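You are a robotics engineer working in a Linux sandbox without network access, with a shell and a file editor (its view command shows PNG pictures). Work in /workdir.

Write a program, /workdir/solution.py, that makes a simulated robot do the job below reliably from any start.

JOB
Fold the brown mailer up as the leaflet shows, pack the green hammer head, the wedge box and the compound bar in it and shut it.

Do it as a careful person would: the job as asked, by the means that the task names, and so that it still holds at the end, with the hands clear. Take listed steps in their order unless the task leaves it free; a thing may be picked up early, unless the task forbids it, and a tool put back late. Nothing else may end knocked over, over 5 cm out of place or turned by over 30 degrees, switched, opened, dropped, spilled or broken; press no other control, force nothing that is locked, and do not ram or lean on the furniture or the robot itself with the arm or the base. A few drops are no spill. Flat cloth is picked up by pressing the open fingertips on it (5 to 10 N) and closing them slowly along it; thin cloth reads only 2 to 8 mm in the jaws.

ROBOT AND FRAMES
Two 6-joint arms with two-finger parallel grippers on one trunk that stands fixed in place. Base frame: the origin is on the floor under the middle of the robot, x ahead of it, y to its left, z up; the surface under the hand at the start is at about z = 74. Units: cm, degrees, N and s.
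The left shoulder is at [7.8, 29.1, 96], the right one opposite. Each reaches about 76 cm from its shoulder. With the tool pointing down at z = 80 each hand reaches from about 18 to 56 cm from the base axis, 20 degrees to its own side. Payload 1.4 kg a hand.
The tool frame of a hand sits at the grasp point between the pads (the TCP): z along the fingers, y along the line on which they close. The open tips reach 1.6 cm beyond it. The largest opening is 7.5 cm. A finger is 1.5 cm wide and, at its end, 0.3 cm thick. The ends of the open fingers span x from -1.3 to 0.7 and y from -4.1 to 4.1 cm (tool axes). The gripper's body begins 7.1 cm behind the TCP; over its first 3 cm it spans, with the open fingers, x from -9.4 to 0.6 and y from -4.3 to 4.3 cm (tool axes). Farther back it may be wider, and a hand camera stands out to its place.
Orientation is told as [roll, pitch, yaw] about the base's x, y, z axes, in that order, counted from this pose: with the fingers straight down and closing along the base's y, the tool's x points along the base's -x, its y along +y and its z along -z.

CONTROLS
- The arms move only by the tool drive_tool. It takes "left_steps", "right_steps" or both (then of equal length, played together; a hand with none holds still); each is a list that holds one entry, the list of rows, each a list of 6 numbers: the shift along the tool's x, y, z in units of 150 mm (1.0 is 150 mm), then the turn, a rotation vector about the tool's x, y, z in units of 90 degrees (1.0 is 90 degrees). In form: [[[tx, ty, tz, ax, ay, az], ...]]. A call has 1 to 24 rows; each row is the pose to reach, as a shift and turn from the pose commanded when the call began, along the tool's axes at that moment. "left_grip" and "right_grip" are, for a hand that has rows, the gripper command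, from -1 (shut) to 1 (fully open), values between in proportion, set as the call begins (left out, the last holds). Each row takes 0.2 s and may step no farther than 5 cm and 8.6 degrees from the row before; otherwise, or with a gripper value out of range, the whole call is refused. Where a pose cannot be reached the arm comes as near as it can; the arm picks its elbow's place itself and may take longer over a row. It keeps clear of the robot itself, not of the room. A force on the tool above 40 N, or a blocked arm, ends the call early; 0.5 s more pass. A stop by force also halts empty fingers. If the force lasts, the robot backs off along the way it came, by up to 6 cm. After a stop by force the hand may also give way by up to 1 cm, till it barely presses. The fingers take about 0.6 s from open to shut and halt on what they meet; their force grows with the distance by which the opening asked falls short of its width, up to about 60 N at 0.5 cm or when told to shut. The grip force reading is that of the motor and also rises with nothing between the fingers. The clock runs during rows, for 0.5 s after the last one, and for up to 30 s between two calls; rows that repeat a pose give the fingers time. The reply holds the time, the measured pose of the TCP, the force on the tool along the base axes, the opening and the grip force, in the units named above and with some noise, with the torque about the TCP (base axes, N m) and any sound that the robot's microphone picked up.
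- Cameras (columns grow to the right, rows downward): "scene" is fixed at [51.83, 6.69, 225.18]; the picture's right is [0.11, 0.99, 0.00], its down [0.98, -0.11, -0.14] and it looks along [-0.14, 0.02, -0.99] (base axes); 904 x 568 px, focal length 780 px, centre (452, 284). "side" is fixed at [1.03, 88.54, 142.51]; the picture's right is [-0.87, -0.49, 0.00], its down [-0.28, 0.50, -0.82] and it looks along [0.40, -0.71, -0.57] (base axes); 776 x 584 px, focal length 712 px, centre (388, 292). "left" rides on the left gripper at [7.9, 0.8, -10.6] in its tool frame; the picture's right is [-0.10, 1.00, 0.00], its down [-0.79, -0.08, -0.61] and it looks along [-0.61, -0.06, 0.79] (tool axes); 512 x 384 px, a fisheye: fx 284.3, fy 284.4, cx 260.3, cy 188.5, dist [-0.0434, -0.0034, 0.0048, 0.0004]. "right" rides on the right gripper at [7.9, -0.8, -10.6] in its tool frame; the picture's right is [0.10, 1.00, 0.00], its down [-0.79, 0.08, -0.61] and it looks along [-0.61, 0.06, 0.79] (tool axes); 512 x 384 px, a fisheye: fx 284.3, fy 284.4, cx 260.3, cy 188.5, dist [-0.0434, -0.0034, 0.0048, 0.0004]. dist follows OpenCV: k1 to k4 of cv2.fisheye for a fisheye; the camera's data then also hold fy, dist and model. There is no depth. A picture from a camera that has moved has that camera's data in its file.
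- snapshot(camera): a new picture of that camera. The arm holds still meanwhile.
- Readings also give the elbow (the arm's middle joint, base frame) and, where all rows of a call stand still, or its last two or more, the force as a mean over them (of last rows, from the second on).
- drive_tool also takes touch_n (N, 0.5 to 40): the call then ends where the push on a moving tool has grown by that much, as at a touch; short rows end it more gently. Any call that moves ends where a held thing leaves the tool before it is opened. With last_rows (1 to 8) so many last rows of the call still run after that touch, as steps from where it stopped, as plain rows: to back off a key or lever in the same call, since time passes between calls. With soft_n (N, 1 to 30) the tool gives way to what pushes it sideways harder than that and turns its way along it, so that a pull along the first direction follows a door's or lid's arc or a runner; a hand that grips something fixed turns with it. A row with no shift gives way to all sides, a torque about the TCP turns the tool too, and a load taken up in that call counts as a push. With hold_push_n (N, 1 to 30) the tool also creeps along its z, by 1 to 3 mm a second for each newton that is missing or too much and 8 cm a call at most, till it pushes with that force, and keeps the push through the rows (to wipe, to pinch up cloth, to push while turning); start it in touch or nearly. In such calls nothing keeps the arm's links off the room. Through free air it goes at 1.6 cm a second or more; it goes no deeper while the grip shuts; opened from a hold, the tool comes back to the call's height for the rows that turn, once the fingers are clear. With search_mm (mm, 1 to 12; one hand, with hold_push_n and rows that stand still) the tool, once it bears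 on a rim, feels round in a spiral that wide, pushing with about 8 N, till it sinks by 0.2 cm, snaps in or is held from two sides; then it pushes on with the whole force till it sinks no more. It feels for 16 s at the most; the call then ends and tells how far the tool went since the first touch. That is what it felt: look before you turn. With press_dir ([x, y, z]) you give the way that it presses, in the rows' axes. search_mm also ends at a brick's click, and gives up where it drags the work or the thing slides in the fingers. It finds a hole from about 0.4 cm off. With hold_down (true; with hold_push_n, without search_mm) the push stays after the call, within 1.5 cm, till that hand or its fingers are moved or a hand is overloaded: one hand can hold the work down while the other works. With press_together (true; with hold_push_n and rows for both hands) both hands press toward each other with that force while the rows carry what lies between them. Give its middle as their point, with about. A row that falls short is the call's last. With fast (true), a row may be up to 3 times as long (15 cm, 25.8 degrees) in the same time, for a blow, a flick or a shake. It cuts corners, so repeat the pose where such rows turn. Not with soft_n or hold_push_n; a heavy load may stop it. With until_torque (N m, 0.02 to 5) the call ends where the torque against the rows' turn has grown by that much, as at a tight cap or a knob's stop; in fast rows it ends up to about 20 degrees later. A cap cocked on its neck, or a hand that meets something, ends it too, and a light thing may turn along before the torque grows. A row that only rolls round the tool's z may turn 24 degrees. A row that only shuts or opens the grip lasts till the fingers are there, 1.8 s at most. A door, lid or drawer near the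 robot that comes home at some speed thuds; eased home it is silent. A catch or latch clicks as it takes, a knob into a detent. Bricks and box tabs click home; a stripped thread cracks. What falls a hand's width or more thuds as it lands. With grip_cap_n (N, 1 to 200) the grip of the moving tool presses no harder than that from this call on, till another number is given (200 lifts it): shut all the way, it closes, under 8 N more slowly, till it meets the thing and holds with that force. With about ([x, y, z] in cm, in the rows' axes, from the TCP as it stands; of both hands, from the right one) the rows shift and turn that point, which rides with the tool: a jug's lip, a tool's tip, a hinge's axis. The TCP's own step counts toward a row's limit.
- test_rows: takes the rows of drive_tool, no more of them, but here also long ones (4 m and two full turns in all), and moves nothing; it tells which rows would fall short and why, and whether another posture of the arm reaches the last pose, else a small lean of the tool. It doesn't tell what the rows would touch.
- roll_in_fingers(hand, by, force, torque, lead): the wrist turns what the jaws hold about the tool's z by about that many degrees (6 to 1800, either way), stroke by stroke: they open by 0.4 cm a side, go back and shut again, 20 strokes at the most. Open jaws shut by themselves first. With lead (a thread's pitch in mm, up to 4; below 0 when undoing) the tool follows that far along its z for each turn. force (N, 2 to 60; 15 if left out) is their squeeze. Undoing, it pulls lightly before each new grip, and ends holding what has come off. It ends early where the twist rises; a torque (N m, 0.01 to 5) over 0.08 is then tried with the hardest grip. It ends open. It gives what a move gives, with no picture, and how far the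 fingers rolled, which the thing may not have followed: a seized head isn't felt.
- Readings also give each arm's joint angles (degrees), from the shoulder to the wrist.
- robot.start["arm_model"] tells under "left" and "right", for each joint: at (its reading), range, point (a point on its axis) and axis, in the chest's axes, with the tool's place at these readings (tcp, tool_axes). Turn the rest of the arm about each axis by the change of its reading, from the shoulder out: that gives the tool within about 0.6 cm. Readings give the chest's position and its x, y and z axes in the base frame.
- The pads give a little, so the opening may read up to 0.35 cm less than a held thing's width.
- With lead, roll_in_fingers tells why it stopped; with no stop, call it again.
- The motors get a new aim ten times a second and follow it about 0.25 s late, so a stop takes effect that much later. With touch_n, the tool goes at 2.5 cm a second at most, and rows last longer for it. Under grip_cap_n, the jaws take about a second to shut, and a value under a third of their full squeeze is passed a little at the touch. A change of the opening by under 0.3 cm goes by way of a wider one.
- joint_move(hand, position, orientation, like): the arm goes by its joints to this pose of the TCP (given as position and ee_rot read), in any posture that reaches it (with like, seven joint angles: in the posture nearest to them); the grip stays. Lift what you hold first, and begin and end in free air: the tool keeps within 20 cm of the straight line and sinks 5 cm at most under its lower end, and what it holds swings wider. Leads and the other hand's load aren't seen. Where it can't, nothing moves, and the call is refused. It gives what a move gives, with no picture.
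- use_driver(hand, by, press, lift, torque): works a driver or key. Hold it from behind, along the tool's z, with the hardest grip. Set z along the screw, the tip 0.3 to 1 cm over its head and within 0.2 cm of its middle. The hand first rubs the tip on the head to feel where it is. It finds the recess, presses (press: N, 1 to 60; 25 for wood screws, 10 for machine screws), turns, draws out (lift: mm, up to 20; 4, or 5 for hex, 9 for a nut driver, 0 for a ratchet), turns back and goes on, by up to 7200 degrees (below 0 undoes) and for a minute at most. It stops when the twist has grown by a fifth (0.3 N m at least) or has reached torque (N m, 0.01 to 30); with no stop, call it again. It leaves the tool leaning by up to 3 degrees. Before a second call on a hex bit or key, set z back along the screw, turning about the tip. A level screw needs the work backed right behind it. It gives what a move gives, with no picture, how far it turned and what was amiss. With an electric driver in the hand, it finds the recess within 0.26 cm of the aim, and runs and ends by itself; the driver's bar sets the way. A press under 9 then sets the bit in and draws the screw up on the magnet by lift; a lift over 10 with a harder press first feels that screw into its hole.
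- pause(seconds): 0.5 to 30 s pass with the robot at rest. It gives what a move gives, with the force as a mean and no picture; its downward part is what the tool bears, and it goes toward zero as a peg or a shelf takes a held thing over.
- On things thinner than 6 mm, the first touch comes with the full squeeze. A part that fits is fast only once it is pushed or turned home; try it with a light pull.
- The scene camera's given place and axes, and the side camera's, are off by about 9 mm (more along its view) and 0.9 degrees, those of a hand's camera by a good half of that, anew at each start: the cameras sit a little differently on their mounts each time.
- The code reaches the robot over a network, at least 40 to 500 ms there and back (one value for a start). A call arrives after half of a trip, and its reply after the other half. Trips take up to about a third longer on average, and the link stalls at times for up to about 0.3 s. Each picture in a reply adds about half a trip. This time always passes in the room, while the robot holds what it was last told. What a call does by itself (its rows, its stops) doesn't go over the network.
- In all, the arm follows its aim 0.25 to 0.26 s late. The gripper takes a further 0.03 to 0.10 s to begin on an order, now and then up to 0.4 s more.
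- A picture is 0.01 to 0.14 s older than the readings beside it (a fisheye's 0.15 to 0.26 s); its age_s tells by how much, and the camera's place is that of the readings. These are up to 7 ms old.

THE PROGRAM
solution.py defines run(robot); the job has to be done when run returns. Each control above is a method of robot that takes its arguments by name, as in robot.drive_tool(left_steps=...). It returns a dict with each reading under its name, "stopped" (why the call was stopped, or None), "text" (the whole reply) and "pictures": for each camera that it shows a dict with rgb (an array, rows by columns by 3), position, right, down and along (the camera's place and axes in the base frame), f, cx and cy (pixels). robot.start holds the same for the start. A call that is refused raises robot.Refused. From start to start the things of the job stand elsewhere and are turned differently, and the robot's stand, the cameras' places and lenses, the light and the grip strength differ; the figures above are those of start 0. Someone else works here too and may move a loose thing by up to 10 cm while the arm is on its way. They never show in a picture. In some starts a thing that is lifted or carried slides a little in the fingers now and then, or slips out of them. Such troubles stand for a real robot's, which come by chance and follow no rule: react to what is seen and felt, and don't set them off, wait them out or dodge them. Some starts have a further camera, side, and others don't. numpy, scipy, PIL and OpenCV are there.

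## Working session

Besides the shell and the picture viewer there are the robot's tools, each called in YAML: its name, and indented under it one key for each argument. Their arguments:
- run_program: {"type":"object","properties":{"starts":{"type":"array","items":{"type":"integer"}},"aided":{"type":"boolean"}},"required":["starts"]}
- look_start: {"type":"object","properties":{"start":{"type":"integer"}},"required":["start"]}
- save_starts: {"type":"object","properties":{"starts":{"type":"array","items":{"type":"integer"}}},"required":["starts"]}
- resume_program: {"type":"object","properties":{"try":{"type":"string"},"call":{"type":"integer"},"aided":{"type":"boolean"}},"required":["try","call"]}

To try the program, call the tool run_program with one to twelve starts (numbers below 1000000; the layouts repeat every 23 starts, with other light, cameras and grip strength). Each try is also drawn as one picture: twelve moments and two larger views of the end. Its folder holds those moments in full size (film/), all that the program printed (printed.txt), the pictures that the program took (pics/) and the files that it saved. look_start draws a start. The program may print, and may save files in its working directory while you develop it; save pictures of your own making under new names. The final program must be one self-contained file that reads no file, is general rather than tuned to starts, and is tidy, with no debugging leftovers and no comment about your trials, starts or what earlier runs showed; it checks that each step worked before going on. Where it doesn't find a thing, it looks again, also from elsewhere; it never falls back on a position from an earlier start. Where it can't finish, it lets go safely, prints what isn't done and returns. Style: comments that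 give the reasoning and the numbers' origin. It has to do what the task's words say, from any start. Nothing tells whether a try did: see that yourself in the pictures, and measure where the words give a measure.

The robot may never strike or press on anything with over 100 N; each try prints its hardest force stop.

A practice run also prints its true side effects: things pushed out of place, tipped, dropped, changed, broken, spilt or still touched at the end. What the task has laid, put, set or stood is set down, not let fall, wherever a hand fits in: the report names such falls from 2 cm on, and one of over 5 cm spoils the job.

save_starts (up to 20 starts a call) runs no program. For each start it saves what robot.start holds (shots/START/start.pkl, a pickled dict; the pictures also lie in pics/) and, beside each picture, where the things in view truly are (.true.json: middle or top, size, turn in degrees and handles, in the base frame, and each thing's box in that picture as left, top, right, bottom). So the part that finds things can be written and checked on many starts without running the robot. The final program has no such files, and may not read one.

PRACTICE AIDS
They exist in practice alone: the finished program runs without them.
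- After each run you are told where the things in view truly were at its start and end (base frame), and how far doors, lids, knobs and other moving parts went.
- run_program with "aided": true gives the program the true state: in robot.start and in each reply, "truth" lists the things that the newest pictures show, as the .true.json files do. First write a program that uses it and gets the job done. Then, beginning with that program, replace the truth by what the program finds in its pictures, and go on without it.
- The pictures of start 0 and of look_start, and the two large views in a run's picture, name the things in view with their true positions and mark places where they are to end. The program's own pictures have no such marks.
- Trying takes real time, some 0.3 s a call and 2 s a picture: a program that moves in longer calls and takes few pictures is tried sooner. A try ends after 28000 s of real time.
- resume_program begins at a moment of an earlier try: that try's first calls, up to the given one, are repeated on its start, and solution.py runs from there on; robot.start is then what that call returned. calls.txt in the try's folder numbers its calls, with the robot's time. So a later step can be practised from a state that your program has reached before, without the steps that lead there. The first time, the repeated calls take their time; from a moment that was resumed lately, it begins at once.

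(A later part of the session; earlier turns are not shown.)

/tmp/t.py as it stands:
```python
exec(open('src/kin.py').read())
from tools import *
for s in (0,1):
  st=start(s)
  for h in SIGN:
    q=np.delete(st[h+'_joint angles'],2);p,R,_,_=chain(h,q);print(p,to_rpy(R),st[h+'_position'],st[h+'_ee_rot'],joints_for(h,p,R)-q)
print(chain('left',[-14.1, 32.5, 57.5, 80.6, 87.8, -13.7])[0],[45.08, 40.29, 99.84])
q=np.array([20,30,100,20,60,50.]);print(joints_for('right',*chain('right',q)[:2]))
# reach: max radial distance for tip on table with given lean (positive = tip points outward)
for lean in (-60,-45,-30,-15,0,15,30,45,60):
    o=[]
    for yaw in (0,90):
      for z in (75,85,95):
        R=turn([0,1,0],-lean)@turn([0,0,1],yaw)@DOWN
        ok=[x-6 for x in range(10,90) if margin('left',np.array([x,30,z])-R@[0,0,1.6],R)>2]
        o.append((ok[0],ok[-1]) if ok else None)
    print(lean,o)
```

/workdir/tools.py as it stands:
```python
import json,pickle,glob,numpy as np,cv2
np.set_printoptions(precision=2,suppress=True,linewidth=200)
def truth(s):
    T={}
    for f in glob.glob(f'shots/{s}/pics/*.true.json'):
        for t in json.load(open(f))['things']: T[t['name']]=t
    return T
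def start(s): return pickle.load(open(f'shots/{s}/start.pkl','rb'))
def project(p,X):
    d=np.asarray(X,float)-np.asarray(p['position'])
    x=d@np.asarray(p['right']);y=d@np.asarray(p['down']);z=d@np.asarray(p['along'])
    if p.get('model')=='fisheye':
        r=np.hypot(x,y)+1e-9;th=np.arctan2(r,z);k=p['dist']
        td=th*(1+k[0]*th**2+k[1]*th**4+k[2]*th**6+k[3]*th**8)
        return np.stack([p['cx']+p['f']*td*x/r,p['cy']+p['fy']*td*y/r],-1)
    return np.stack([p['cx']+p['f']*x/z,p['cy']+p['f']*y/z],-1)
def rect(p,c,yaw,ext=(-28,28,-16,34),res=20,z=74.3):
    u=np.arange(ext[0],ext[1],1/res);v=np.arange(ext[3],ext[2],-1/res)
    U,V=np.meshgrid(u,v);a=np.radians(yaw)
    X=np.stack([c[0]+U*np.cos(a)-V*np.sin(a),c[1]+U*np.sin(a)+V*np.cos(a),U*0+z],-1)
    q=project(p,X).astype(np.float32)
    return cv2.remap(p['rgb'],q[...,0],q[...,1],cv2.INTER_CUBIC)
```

```bash
cd /workdir; cat new/d_card.py new/e_view.py; cat src/dev1.py; cat mk0.py
```

```text
CARD = 0.28
Panel = namedtuple("Panel", "parent hinge axis outline")


def cut_blank():
    def wide(*corners):
        return [*corners, *[(-u, v) for u, v in corners[::-1]]]

    def tall(*corners):
        return [*[(u, -v) for u, v in corners], *corners[::-1]]

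    def add(name, parent, hinge, axis, outline, mirror=(1, 1)):
        outline = (np.array(outline, float) * mirror)[::mirror[0] * mirror[1]]
        panels[name] = Panel(parent, vec(*hinge, 0) * (*mirror, 1), axis * mirror[0], outline)

    panels = {}
    add("floor", None, (0, 0), U, wide((10.32, -6.15), (10.32, 6.15)))
    add("front", "floor", (0, -6.15), -U, wide((0.5, -11.85), (1.1, -12.85), (10, -12.85), (10, -6.15)))
    add("back", "floor", (0, 6.15), U, wide((10, 6.15), (10, 12.88)))
    add("lid", "back", (0, 12.88), U, wide((9.2, 12.88), (9.2, 24.86)))
    add("flap", "lid", (0, 24.86), U, wide((8.75, 24.86), (8.7, 29.2), (8.1, 30.45), (6.8, 31)))
    ear = [(10, 6.5), (15.4, 6.55), (15.75, 6.9), (15.75, 11), (13.4, 12.45), (10, 12.6)]
    for side, s in (("right", 1), ("left", -1)):
        add(side + " front ear", "front", (10, 0), -V, ear, (s, -1))
        add(side + " back ear", "back", (10, 0), -V, ear, (s, 1))
        add(side + " wall", "floor", (10.32, 0), -V, tall((10.32, 6.3), (17.02, 6.3)), (s, 1))
        add(side + " rim", side + " wall", (17.02, 0), -V, tall((17.02, 5.87), (17.7, 5.87)), (s, 1))
        add(side + " liner", side + " rim", (17.7, 0), -V,
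            tall((17.7, 5.87), (24.25, 5.6), (24.25, 4.45), (24.6, 4.3), (24.6, 2.2), (24.25, 2.05)), (s, 1))
        add(side + " wing", "lid", (9.2, 0), -V,
            [(9.2, 13.15), (10.3, 13.4), (11.45, 13.9), (13.17, 15.45), (15, 18.3), (15, 22.2), (9.2, 24.15)], (s, 1))
    return panels


def stake_edges():
    rows = []
    for k, panel in enumerate(PANELS.values()):
        for a, b in zip(panel.outline, np.roll(panel.outline, -1, 0)):
            (du, dv), count = unit(b - a), int(norm(b - a) / 0.7)
            rows += [(k, *(a + (b - a) * (i + 0.5) / count), 0, dv, -du, 0) for i in range(count)]
    rows = np.array(rows)
    return rows[:, 0].astype(int), rows[:, 1:4], rows[:, 4:]


def draw_blank():
    sheet = np.full((700, 700), 255, np.uint8)
    for k, panel in enumerate(PANELS.values()):
        cv2.fillPoly(sheet, [np.int32((panel.outline * 10 + 350) * 16)], k, shift=4)
    return sheet


PANELS = cut_blank()
NAMES = list(PANELS)
EDGE_PANEL, EDGE_POINT, EDGE_OUT = stake_edges()
SHEET = draw_blank()
FLAT = dict.fromkeys(["x", "y", "z", "roll", "pitch", "yaw", *NAMES[1:]], 0.0)


def panel_at(u, v):
    return SHEET[np.clip(v * 10 + 350.5, 0, 699).astype(int), np.clip(u * 10 + 350.5, 0, 699).astype(int)]


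def frames(box):
    R = {"floor": turn(U, box["roll"]) @ turn(V, box["pitch"]) @ turn(UP, box["yaw"])}
    t = {"floor": vec(box["x"], box["y"], box["z"] + TABLE + CARD / 2)}
    for name in NAMES[1:]:
        parent, hinge, axis, _ = PANELS[name]
        R[name] = R[parent] @ turn(axis, box[name])
        t[name] = t[parent] + (R[parent] - R[name]) @ hinge
    return np.array(list(R.values())), np.array(list(t.values()))


def posed(box, panel=EDGE_PANEL, points=EDGE_POINT):
    R, t = frames(box)
    return t[panel] + np.einsum("nij,nj->ni", R[panel], points)


def first_hit(R, t, eye, rays):
    start, way = np.einsum("kji,kj->ki", R, eye - t)[:, None], rays @ R
    far = -start[..., 2] / (way[..., 2] + 1e-9)
    u, v = (start[..., k] + far * way[..., k] for k in (0, 1))
    far[(panel_at(u, v) != np.arange(len(R))[:, None]) | (far < 0)] = np.inf
    return far.argmin(0), far.min(0)


Match = namedtuple("Match", "panel point pixel normal offset quality outer")


class View:
    def __init__(self, name, picture, cast):
        self.name = name
        self.given = np.array(picture["position"]), np.stack([picture[k] for k in ("right", "down", "along")], 1)
        self.place, self.axes = self.given
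        self.focus = vec(picture["f"], picture.get("fy", picture["f"]))
        self.middle = vec(picture["cx"], picture["cy"])
        self.angles = np.linspace(0, 1.45, 1500)
        self.radii = np.tan(self.angles)
        if picture.get("model") == "fisheye":
            self.radii = self.angles * np.polyval([*picture["dist"][::-1], 1], self.angles ** 2)
        red, green, blue = np.log(cv2.GaussianBlur(np.float32(picture["rgb"]), (0, 0), 0.7) + 4).transpose(2, 0, 1)
        self.warm = red - blue - np.float32(cast[0])
        self.green = green - (red + blue) / 2 - np.float32(cast[1])
        self.light = (red + green) / 2
        self.card = np.clip(self.warm / 0.4 - 0.35, 0, 1) * (self.green < 0.3) * (self.light > np.log(14))
        self.clear = np.ones_like(self.card)

    def project(self, points):
        d = (points - self.place) @ self.axes
        off = np.hypot(d[..., 0], d[..., 1]) + 1e-9
        radius = np.interp(np.arctan2(off, d[..., 2]), self.angles, self.radii)
        return self.middle + self.focus * d[..., :2] * (radius / off)[..., None]

    def rays(self, pixels):
        d = (pixels - self.middle) / self.focus
        radius = norm(d, axis=1) + 1e-9
        angle = np.interp(radius, self.radii, self.angles)
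        return np.c_[d * (np.sin(angle) / radius)[:, None], np.cos(angle)] @ self.axes.T

    def ground(self, pixels, height):
        rays = self.rays(pixels)
        return self.place + rays * (TABLE + height - self.place[2]) / np.minimum(rays[:, 2:], -0.01)

    def hide(self, balls):
        ahead = (balls[:, :3] - self.place) @ self.axes[:, 2]
        far = norm(balls[:, :3] - self.place, axis=1)
        seen = (far > balls[:, 3] + 2.5) & (ahead > 0.15 * far)
        sizes = self.focus[0] * 1.1 * (balls[seen, 3] + 0.15) / far[seen] + 3
        for centre, size in zip(self.project(balls[seen, :3]), sizes):
            cv2.circle(self.clear, centre.round().astype(int).tolist(), int(size), 0, -1)

    @cached_property
    def vote(self):
        return np.where(self.card > 0.7, 1, -self.clear).astype(np.float32)

    @cached_property
    def coarse(self):
        step = 3 if self.name in SIGN else 2
        return step, np.ascontiguousarray(cv2.blur(self.vote, (3, 3))[::step, ::step])

    def overlap(self, corners):
        step, vote = self.coarse
        shape = np.zeros(vote.shape, np.uint8)
        for outline in np.split(np.int32(self.project(corners) * 16 / step), np.flatnonzero(np.diff(EDGE_PANEL)) + 1):
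            cv2.fillPoly(shape, [outline], 1, shift=4)
        return vote[shape > 0].sum() * (step * norm(corners[0] - self.place) / self.focus[0]) ** 2

    def match(self, box, reach):
        R, t = frames(box)
        points, face = posed(box), R[EDGE_PANEL, :, 2]
        out = np.einsum("nij,nj->ni", R[EDGE_PANEL], EDGE_OUT)
        far = norm(points - self.place, axis=1)[:, None]
        across = np.cross(np.cross(out, face), (points - self.place) / far)
        broadside = norm(across, axis=1)
        across *= (np.sign((across * out).sum(1)) / (broadside + 1e-9))[:, None]
        skin = CARD / 2 * np.sign((across * face).sum(1))[:, None]
        rim, size = points + skin * face, far / self.focus[0]
        hidden = first_hit(R, t, self.place, (points - self.place) / far)[1] < far[:, 0] - 0.25
        behind, depth = first_hit(R, t, self.place, (rim + 2.5 * size * across - self.place) / far)
        outer = np.isinf(depth) & np.isinf(first_hit(R, t, self.place, rim + 5 * size * across - self.place)[1])
        inner = np.isfinite(depth) & (abs((R[behind, :, 2] * face).sum(1)) < 0.9) & (depth > far[:, 0] - 2)
        pixel = self.project(rim)
        normal = self.project(rim + size * across) - pixel
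        normal /= norm(normal, axis=1)[:, None] + 1e-9
        keep = ~hidden & (outer | inner) & (broadside > 0.3) & (abs(sample(self.vote, pixel + 3 * normal)) > 0.01)
        pixel, normal, outer = pixel[keep], normal[keep], outer[keep]

        steps = np.arange(-reach - 4, reach + 5)
        line = pixel[:, None] + steps[:, None] * normal[:, None]
        card, light, clear = (sample(image, line) for image in (self.card, self.light, self.clear))
        slope = np.where(outer[:, None], card[:, 2:-4] - card[:, 4:-2], abs(light[:, 2:-4] - light[:, 4:-2]) * 4)
        before, peak, after = slope[:, :-2], slope[:, 1:-1], slope[:, 2:]
        right = card[:, 2:-6] * np.where(outer[:, None], (1 - card[:, 7:-1]) * clear[:, 7:-1], card[:, 7:-1])
        quality = right * np.clip(peak / 0.4, 0, 1) ** 2 * (peak >= before) * (peak > after)
        best = np.arange(len(pixel)), (quality * np.exp(-(steps[4:-4] / reach) ** 2)).argmax(1)
        offset = steps[4:-4] + np.clip((after - before) / (4 * peak - 2 * before - 2 * after + 1e-6), -0.5, 0.5)
        return Match(EDGE_PANEL[keep], (EDGE_POINT + skin * UP)[keep], pixel + offset[best][:, None] * normal,
                     normal, offset[best], quality[best], outer)

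    def misfit(self, box, match):
        return ((self.project(posed(box, match.panel, match.point)) - match.pixel) * match.normal).sum(1)


def sample(image, pixels):
    return map_coordinates(image, np.moveaxis(pixels, -1, 0)[::-1], order=1)


def grid(xs, ys, height=0):
    return np.stack(np.broadcast_arrays(xs[:, None], ys, TABLE + height), -1)


def search_blank(views, yaws):
    xs, ys, span = np.arange(-20.0, 101), np.arange(-80.0, 81), np.arange(-34.0, 35)
    vote = sum(sample(view.vote, view.project(grid(xs, ys))) for view in views) / len(views)
    found = []
    for yaw in yaws:
        u, v, _ = np.moveaxis(grid(span, span) @ turn(UP, yaw), -1, 0)
        shape = np.float32(panel_at(u, v) < 255)
        score = cv2.matchTemplate(vote, 2 * shape - cv2.dilate(shape, np.ones((5, 5))), cv2.TM_CCORR)
        i, j = np.unravel_index(score.argmax(), score.shape)
        found.append((score[i, j], xs[i + 34], ys[j + 34], yaw))
    score, x, y, yaw = max(found)
    return score, {**FLAT, "x": x, "y": y, "yaw": float(yaw)}


def fit_outline(views, box, doubt):
    def score(trial):
        corners = posed(trial)
        strain = sum(abs(trial[k] - first[k]) / doubt[k] for k in doubt)
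        return sum(view.overlap(corners) for view in views) - 2 * strain

    first = box
    best = score(box)
    for scale in (1, 0.4, 0.15):
        better = True
        while better:
            better = False
            for key, sign in product(doubt, (scale, -scale)):
                trial = {**box, key: box[key] + sign * doubt[key]}
                value = score(trial)
                if value > best:
                    best, box, better = value, trial, True
    return box


def fit_edges(views, box, doubt, reaches=(6, 4, 3), expected=None):
    keys, scale = list(doubt), np.array(list(doubt.values()), float)
    expected = expected or box
    for reach in reaches:
        matches = [view.match(box, reach) for view in views]

        def misfit(trial):
            return np.concatenate([view.misfit(trial, match) for view, match in zip(views, matches)])

        error = misfit(box)
        trust = np.concatenate([m.quality * np.where(m.outer, 1, 0.3) for m in matches])
        J = np.stack([(misfit({**box, k: box[k] + 0.01 * doubt[k]}) - error) / 0.01 for k in keys], 1)
        strain = np.array([box[k] - expected[k] for k in keys]) / scale
        change = np.zeros(len(keys))
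        for width in reach * vec(0.6, 0.4, 0.3, 0.25, 0.25):
            weight = 0.2 * trust / (1 + ((error + J @ change) / width) ** 2) ** 2
            change = -np.linalg.solve(J.T * weight @ J + np.eye(len(keys)), J.T * weight @ error + strain)
        box = {**box, **{k: box[k] + d for k, d in zip(keys, change * scale)}}
    return box


def agreement(views, box, reach=3):
    matches = [view.match(box, reach) for view in views]
    return (np.concatenate([m.panel for m in matches]),
            np.concatenate([m.quality * np.exp(-(m.offset / reach * 1.3) ** 2) for m in matches]),
            np.concatenate([m.outer for m in matches]))


import pickle
np.set_printoptions(precision=1,suppress=True,linewidth=200)
class Dev(Folder):
    def __init__(s,robot):
        super().__init__(robot);s.ang={};s.ims=[];s.states=[];s.items={}
        s.twin=not isinstance(robot,Spy)
        if s.twin: SAG[:]=0;TIP['left'][2]=TIP['right'][2]=1.55
        c=robot.snapshot(camera='scene')['pictures']['scene']['position']
        s.n=min(FIXES,key=lambda n:np.linalg.norm(np.array(FIXES[n]['cam'])-c))
        for h in SIGN: s.arm[h].fix=np.array(FIXES[s.n][h])*(not s.twin);s.forget(h)
        s.shown={};s.truth(None,('scene','side'))
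    def truth(s,tag,cams,pose=True):
        for c in cams:
            r=s.robot.snapshot(camera=c)
            if tag and (c!='scene') and not(s.twin and c!='side'): s.ims.append((tag,c,r['pictures'][c],s.centre))
            for t in r['truth']:
                if t['name']=='brown mailer':
                    s.now=(*t['centre'][:2],t['yaw'],t['tilt'])
                    if pose: s.centre=np.array([*t['centre'][:2],TABLE]);s.yaw=t['yaw']
                elif 'mailer' not in t['name']: s.items[t['name'].split()[0]]=(np.array(t['centre']),turn(UP,t['yaw']+90*('hammer' in t['name']))@U,0)
                elif 'now' in t: s.ang[''.join(w[0] for w in t['name'].split()[2:])]=t['now']
        s.states.append((tag,r.get('clock',s.last['clock']),dict(order={h:[x.tolist() for x in s.order[h]] for h in SIGN},aim={h:[np.asarray(x).tolist() for x in s.aim[h]] for h in SIGN},centre=s.centre.tolist(),yaw=float(s.yaw))))
        ch={k:v for k,v in s.ang.items() if abs(v-s.shown.get(k,0))>s.eps}
        if tag: s.shown.update(ch)
        return 't%.0f (%g %g %g %g) '%(s.last['clock'],*s.now)+' '.join('%s=%.0f'%x for x in sorted(ch.items()))+('\n        '+s.robot.report() if s.twin else '')
    def see(s,tag): print(tag.upper(),s.truth(tag,('scene','side')))
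    def note(s,tag,h):
        B=s.frame(h).T
        print(' ',tag,'lag',s.lag(h),'ff',B@s.aim[h].wrench[:3],'F',-B@s.last[h+'_ft_force'],'w',s.opening(h),s.truth(tag,('side',h),False))
    verbose=0;eps=1.5
    def log(s,h):
        if s.verbose: print('     .',s.lag(h),s.frame(h).T@s.aim[h].wrench[:3])
    def save(s): pickle.dump(s.ims,open('ims.pkl','wb'));pickle.dump(s.states,open('states.pkl','wb'))
    def restore(s,z):
        for h in SIGN: s.order[h]=tuple(map(np.array,z['order'][h]));s.aim[h]=Way(*map(np.array,z['aim'][h]))
        s.centre=np.array(z['centre']);s.yaw=z['yaw']
class Spy:
    def __init__(s,robot): s.r=robot;s.start=robot.start if 'left_position' in robot.start else robot.pause(seconds=.5);s.Refused=robot.Refused;s.log=[]
    def __getattr__(s,name):
        def f(**kw):
            r=getattr(s.r,name)(**kw)
            s.log.append((name,kw,{k:v for k,v in r.items() if k!='pictures'}))
            for l in r['text'].split('\n'):
                if l and not l.startswith(('left_','right_','chest','clock','taken')) and 'joints allow' not in l and 'stops so far' not in l: print('   >>',l[:200])
            return r
        return f
def run(robot):
    spy=Spy(robot);d=Dev(spy)
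    if STATE: d.restore(STATE)
    try: exp(d)
    except Exception as e:
        import traceback;print('FAIL',repr(e)[:100],[(f.name,f.lineno) for f in traceback.extract_tb(e.__traceback__)][2:]);d.see('fail')
    finally: d.save();pickle.dump(spy.log,open('log.pkl','wb'))
import pickle,numpy as np,sys
from tools import start
Z=pickle.load(open('cal4.pkl','rb'))
ALL={}
for s in (6,7,18):
  fix={}
  for h in('left','right'):
    z=Z['runs/004_start%d'%s,h];f=np.r_[z[:6]*2,z[6:12]/2,z[12:17]]
    f[1:5]+=(z[17:21]*[.2,.2,1,1]-[.04,.04,.3,.3])*[8,5,.4,0];f[3]+=.06
    fix[h]=f.round(3).tolist()
  fix['cam']=list(map(float,start(s)['pictures']['scene']['position']));ALL[s]=fix
import glob
ST=None
if len(sys.argv)>2:
  run=sorted(glob.glob('runs/'+sys.argv[2]+'*'))[0];S=pickle.load(open(run+'/states.pkl','rb'))
  tag,clock,ST=[x for x in S if x[0]==sys.argv[3]][int(sys.argv[4]) if len(sys.argv)>4 else 0]
  print('resume',run[5:],[l.split()[0] for l in open(run+'/calls.txt') if l[0].isdigit() and float(l.split()[1])<=clock+.06][-1],clock)
open('solution.py','w').write(''.join(open('src/%s.py'%f).read() for f in'kin arm gap fold dev1'.split())+'\nSTATE=%r\nFIXES=%r\nL,R="left","right"\ndef exp(d):\n    %s\n'%(ST,ALL,sys.argv[1]))
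```

```bash
cd /workdir; cat tools.py; cat old/e_lib.py; cat dry.py; cat mont.py; cat t.py; ls old v runs | head -120
```

```text
import json,pickle,glob,numpy as np,cv2
np.set_printoptions(precision=2,suppress=True,linewidth=200)
def truth(s):
    T={}
    for f in glob.glob(f'shots/{s}/pics/*.true.json'):
        for t in json.load(open(f))['things']: T[t['name']]=t
    return T
def start(s): return pickle.load(open(f'shots/{s}/start.pkl','rb'))
def project(p,X):
    d=np.asarray(X,float)-np.asarray(p['position'])
    x=d@np.asarray(p['right']);y=d@np.asarray(p['down']);z=d@np.asarray(p['along'])
    if p.get('model')=='fisheye':
        r=np.hypot(x,y)+1e-9;th=np.arctan2(r,z);k=p['dist']
        td=th*(1+k[0]*th**2+k[1]*th**4+k[2]*th**6+k[3]*th**8)
        return np.stack([p['cx']+p['f']*td*x/r,p['cy']+p['fy']*td*y/r],-1)
    return np.stack([p['cx']+p['f']*x/z,p['cy']+p['f']*y/z],-1)
def rect(p,c,yaw,ext=(-28,28,-16,34),res=20,z=74.3):
    u=np.arange(ext[0],ext[1],1/res);v=np.arange(ext[3],ext[2],-1/res)
    U,V=np.meshgrid(u,v);a=np.radians(yaw)
    X=np.stack([c[0]+U*np.cos(a)-V*np.sin(a),c[1]+U*np.sin(a)+V*np.cos(a),U*0+z],-1)
    q=project(p,X).astype(np.float32)
    return cv2.remap(p['rgb'],q[...,0],q[...,1],cv2.INTER_CUBIC)
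A=lambda *a:np.array(a,float)
Z=np.zeros(3);L,Rt='left','right'
def park(d,h): d.jump(h,(A(28,36*SIGN[h],96),DOWN))
def natural(h,p):
    r=p[:2]-[6,30*SIGN[h]];az=np.degrees(np.arctan2(r[1],r[0]))
    return lean(az,np.clip((np.linalg.norm(r)-40)*1.6,0,45),az+180)
SPOTS=[A(s*u,v,.3) for s in(1,-1) for u,v in((21,0),(14,0),(12.5,9.5),(12.5,-9.5),(3,-10),(5,0),(3,12),(3,20),(11,20),(4,27))]
def drag(d,c,yaw):
  for stroke in range(6):
    dy=(yaw-d.yaw+180)%360-180;dc=A(*c,74)-d.c
    if abs(dy)<4 and np.linalg.norm(dc)<1.2: return
    f=1/np.ceil(abs(dy)/60+1e-6);T=np.linspace(0,1,int(abs(dy)*f/10)+3)*f
    at=lambda p,t:d.c+dc*t+turn(UP,d.yaw+dy*t)@p
    Q={h:[(p,[joints_for(h,x+3*UP,natural(h,x)) for x in(at(p,0),at(p,f/2),at(p,f))]) for p in SPOTS if min(at(p,t)[0] for t in T)>28] for h in SIGN}
    Q={h:[(p,q) for p,q in Q[h] if all(x is not None for x in q)] for h in SIGN}
    sc,pl,pr=max(((min(3.5,min(min(gaps({L:x,Rt:y}).values()) for x,y in zip(a,b)))+np.linalg.norm(p-q)/20,p,q) for p,a in Q[L] for q,b in Q[Rt] if at(p,f/2)[1]>at(q,f/2)[1]+15),key=lambda x:x[0])
    P={L:pl,Rt:pr};pose=lambda h,t,z=0,F=0:(at(P[h],t)+z*UP,natural(h,at(P[h],t)),-F*UP)
    for h in SIGN: d.jump(h,pose(h,0,5))
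    d.move({h:[pose(h,0,1),pose(h,0),pose(h,0,0,4)] for h in SIGN},width=0)
    d.say('pressed',L,Rt)
    pull=lambda h,t:(*pose(h,t)[:2],5*(.5*unit(at(P[h],t+.01)-at(P[h],t))-UP))
    d.move({h:[pull(h,t) for t in T] for h in SIGN},step=1.5);d.say('dragged',L,Rt)
    d.move({h:[pose(h,f),pose(h,f,8)] for h in SIGN},step=3);d.look('drag')
def press(d,h,p,R,F=15,w=0):
    p=A(*p,.3);d.move({h:[d.P(p+UP,R),d.P(p,R),d.P(p,R,-F*UP)]},width=w);return p,R,-F*UP

def nip(d,h,H,out,W,xaz,to=35,N=18,cap=10,cap2=10,slack=.9,pitch=0):
    out=unit(out);ax=np.cross(out,UP);w=min(7.5,W+slack);R0=lean(0,0,xaz);R0=turn(R0[:,1],pitch)@R0;I=A(*H,.28)-out*.4
    def P(a,F=0,s=1,z=0):
        M=turn(ax,a-2.2);r=M@out*w/2;f=-F*UP
        return d.c+d.B@(I+r+z*UP+off),d.B@M@R0,np.r_[d.B@f,d.B@np.cross(-r*(2*s-1),f)]
    off=Z;d.jump(h,P(0,z=6))
    for k in range(2):
        w=min(7.5,W+slack);off=Z;d.move({h:[P(0,z=.8)]},width=w,grip_cap_n=200)
        off=d.B.T@(d.aim(h)[0]-d.tip(h)[0])*[1,1,0]
        d.move({h:[P(0),P(0,N,.77)]},step=.5)
        d.move({h:[P(0,N,s) for s in(.8,.82,.85,.9)]},width=W-1,grip_cap_n=cap);w=d.last[h+'_gripper_width']
        d.move({h:[P(a,N,1.05) for a in(1,2,3,4,6,9)]});print('  nip',w,d.last[h+'_gripper_width'],d.last['clock'])
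        if d.last[h+'_gripper_width']>W-.7: break
        w=W+slack;d.move({h:[P(7,z=1),P(0,z=1)]},width=min(w,7.5));d.look('miss')
    else: d.move({h:[P(0,z=5)]});return
    d.move({h:[]},width=W-1,grip_cap_n=cap2,rest=1)
    for b in range(12,to+1,6): d.move({h:[P(a,N,1.05) for a in(b-1,b+1,b+3)]});print('   ',b+3,d.last[h+'_gripper_width'],d.last[h+'_grip_force'],end='')
    w=min(7.5,W+slack);d.move({h:[P(b,N,1.05),P(b/2,N*.7),P(8,6)]},width=w,grip_cap_n=200);d.move({h:[P(8),P(8,z=5)]},step=3)
def finger(p,R,F,y):
    r=R[:,1]*y;return A(*p)-r,R,np.r_[F,np.cross(r,F)]
def sweep(d,h,name,s,P,a0,series,bias=0,y=0):
    F=Z
    for to,t in series:
        n=int(abs(to-a0)/22)+1 if to>a0 else 1
        for k in range(n):
            a1=a0+(to-a0)/(n-k);nrm=lambda a:A(0,-s*np.sin(a*RAD),np.cos(a*RAD))
            f=np.clip(nrm(a0)@d.B.T@d.load(h),0,14)*(to>=a0)
            d.go(h,[finger(*P(a),f*nrm(a)-(to>a0)*bias*nrm(a-90),y) for a in np.linspace(a0,a1,int(abs(a1-a0)/12)+2)[1:]]);a0=a1
        if t: d.last=d.robot.pause(seconds=t)
        d.ang.pop(name,0);d.look(None,cams=('side',))
        if name not in d.ang: d.look(None,cams=('scene',L))
        print('  ',to,name,d.ang.get(name),d.ang.get('l'),'ff %.1f'%f,'F',d.B.T@d.last[h+'_ft_force'],'dp',d.B.T@(d.tip(h)[0]-d.aim(h)[0]))
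def l2(tv,tu,x): return turn([1,0,0],tv)@turn([0,1,0],tu)@lean(0,0,x)
"""python3 dry.py [load=state] [save=state] [par=..]: run solution.py on the stand-in"""
import sys,time
from twin import *
import twin
o=dict(a.split('=') for a in sys.argv[1:]);load=o.pop('load',None);save=o.pop('save',None);view=o.pop('view','-40,-60,45');sl=o.pop('sl',':');st=o.pop('set','')
t=pickle.load(open('v/%s.pkl'%load,'rb')) if load else Twin(**{k:eval(v) for k,v in o.items()})
for k,v in (x.split(':') for x in st.split(',') if x):
    i=[short(p[0]) if ' ' in p[0] else p[0][0] for p in PAN[1:]].index(k);t.d.qpos[t.C[i]]=t.m.qpos_spring[t.C[i]]=np.radians(float(v));t.top[i]=min(float(v)*2.5+8,float(v)+40)
if load and 'muf' in o:
    for i in range(t.m.ngeom):
        if t.m.geom(i).name[1]==' ': t.m.geom_friction[i,0]=float(o['muf']);t.m.geom_priority[i]=1
if load and 'M' in o: t.par['M']=float(o['M'])
if load and 'kg' in o: t.m.body_mass[t.m.body('floor').id]=float(o['kg'])
if load and 'mut' in o: t.m.geom_friction[0,0]=float(o['mut']);t.m.geom_priority[0]=1
t.start=t.reply();g={};exec(open('solution.py').read(),g);d=g['Dev'](t);t0=time.time()
try: g['exp'](d)
except Exception as e:
    import traceback;print('FAIL',repr(e)[:150],[(f.name,f.lineno) for f in traceback.extract_tb(e.__traceback__)][2:]);d.see('fail')
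finally:
    if save: pickle.dump(t,open('v/%s.pkl'%save,'wb'))
    ims=[]
    for tag,c,p,cen in eval('d.ims[%s]'%sl):
        for e in view.split('/'):
            im=t.draw(p['qpos'],cen+eval(e),cen+[2,0,9]);cv2.putText(im,tag,(4,16),0,.5,(255,255,0),1,cv2.LINE_AA);ims.append(im)
    while len(ims)%4: ims.append(ims[0]*0)
    if ims: cv2.imwrite('v/a.png',np.vstack([np.hstack(ims[i:i+4]) for i in range(0,len(ims),4)])[...,::-1])
    print('real %.0f s'%(time.time()-t0))
import pickle,sys,glob,cv2,numpy as np
run=sorted(glob.glob('runs/'+sys.argv[1]+'*'))[0];I=pickle.load(open(run+'/ims.pkl','rb'));print([(i,x[0],x[1][0]) for i,x in enumerate(I)] if len(sys.argv)<3 else '')
if len(sys.argv)>2:
  out=[]
  for i in eval(sys.argv[2]):
    tag,c,p,cen=I[i];im=p['rgb']
    if c=='side':
        d=cen+[0,0,6]-np.array(p['position']);z=d@p['along'];x,y=p['cx']+p['f']*(d@p['right'])/z,p['cy']+p['f']*(d@p['down'])/z;k=400/(p['f']*50/z)
        im=cv2.warpAffine(im,np.array([[k,0,200-k*x],[0,k,150-k*y]]),(400,300),flags=cv2.INTER_CUBIC)
    else: im=cv2.resize(im,(400,300),interpolation=cv2.INTER_AREA)
    im=((im/255)**.7*255).astype(np.uint8);cv2.putText(im,'%d %s'%(i,tag),(4,16),0,.5,(255,255,0),1,cv2.LINE_AA);out.append(im)
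  n=3 if len(out)!=4 else 2
  while len(out)%n: out.append(out[0]*0)
  cv2.imwrite('v/a.png',np.vstack([np.hstack(out[i:i+n]) for i in range(0,len(out),n)])[...,::-1])
import numpy as np
np.set_printoptions(precision=0,suppress=True,linewidth=200)
exec(''.join(open('src/%s.py'%f).read() for f in'kin arm gap fold'.split()))
F=Folder.__new__(Folder)
def Q(h,place,R,c=(40,0),yaw=-90):
    F.centre=np.array([*c,74.]);F.yaw=yaw;w=F.way(h,np.array(place,float),R);return joints_for(h,w.place-w.axes@TIP[h],w.axes)
def mg(q): return -99 if q is None else min((q-Q_LOW).min(),(Q_HIGH-q).min(),q[2]-20)
old:
e1.py
e2.py
e3.py
e_front.py
e_lib.py
gapl.py
geo0.py
self1.py
self2.py
src1
stiff.py
t.py

runs:
003_start6
004_start18
004_start6
004_start7
005_start6
006_start6
007_start6
008_start6
009_start6
010_start6
011_start6
012_start7
013_start18
013_start6
013_start7
014_start18
015_start18
015_start6
016_start18
017_start18
018_start18
018_start6
019_start18
020_start18
021_start18
021_start6
022_start18
022_start6
023_start18
023_start6
024_start18
025_start18
026_start18
027_start18
028_start18
029_start18
030_start18
031_start18
032_start18
033_start18
034_start18
035_start18
036_start18
037_start18
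038_start18
039_start18
040_start18
041_start18
042_start18
043_start18
044_start18
045_start18
046_start18
047_start18
048_start18

v:
a.png
b.png
g.png
h.png
l.png
leaf.png
o.txt
o1
r.png
ready.pkl
s1.pkl
s2.pkl
sc.png
sd.png
sides.pkl
```

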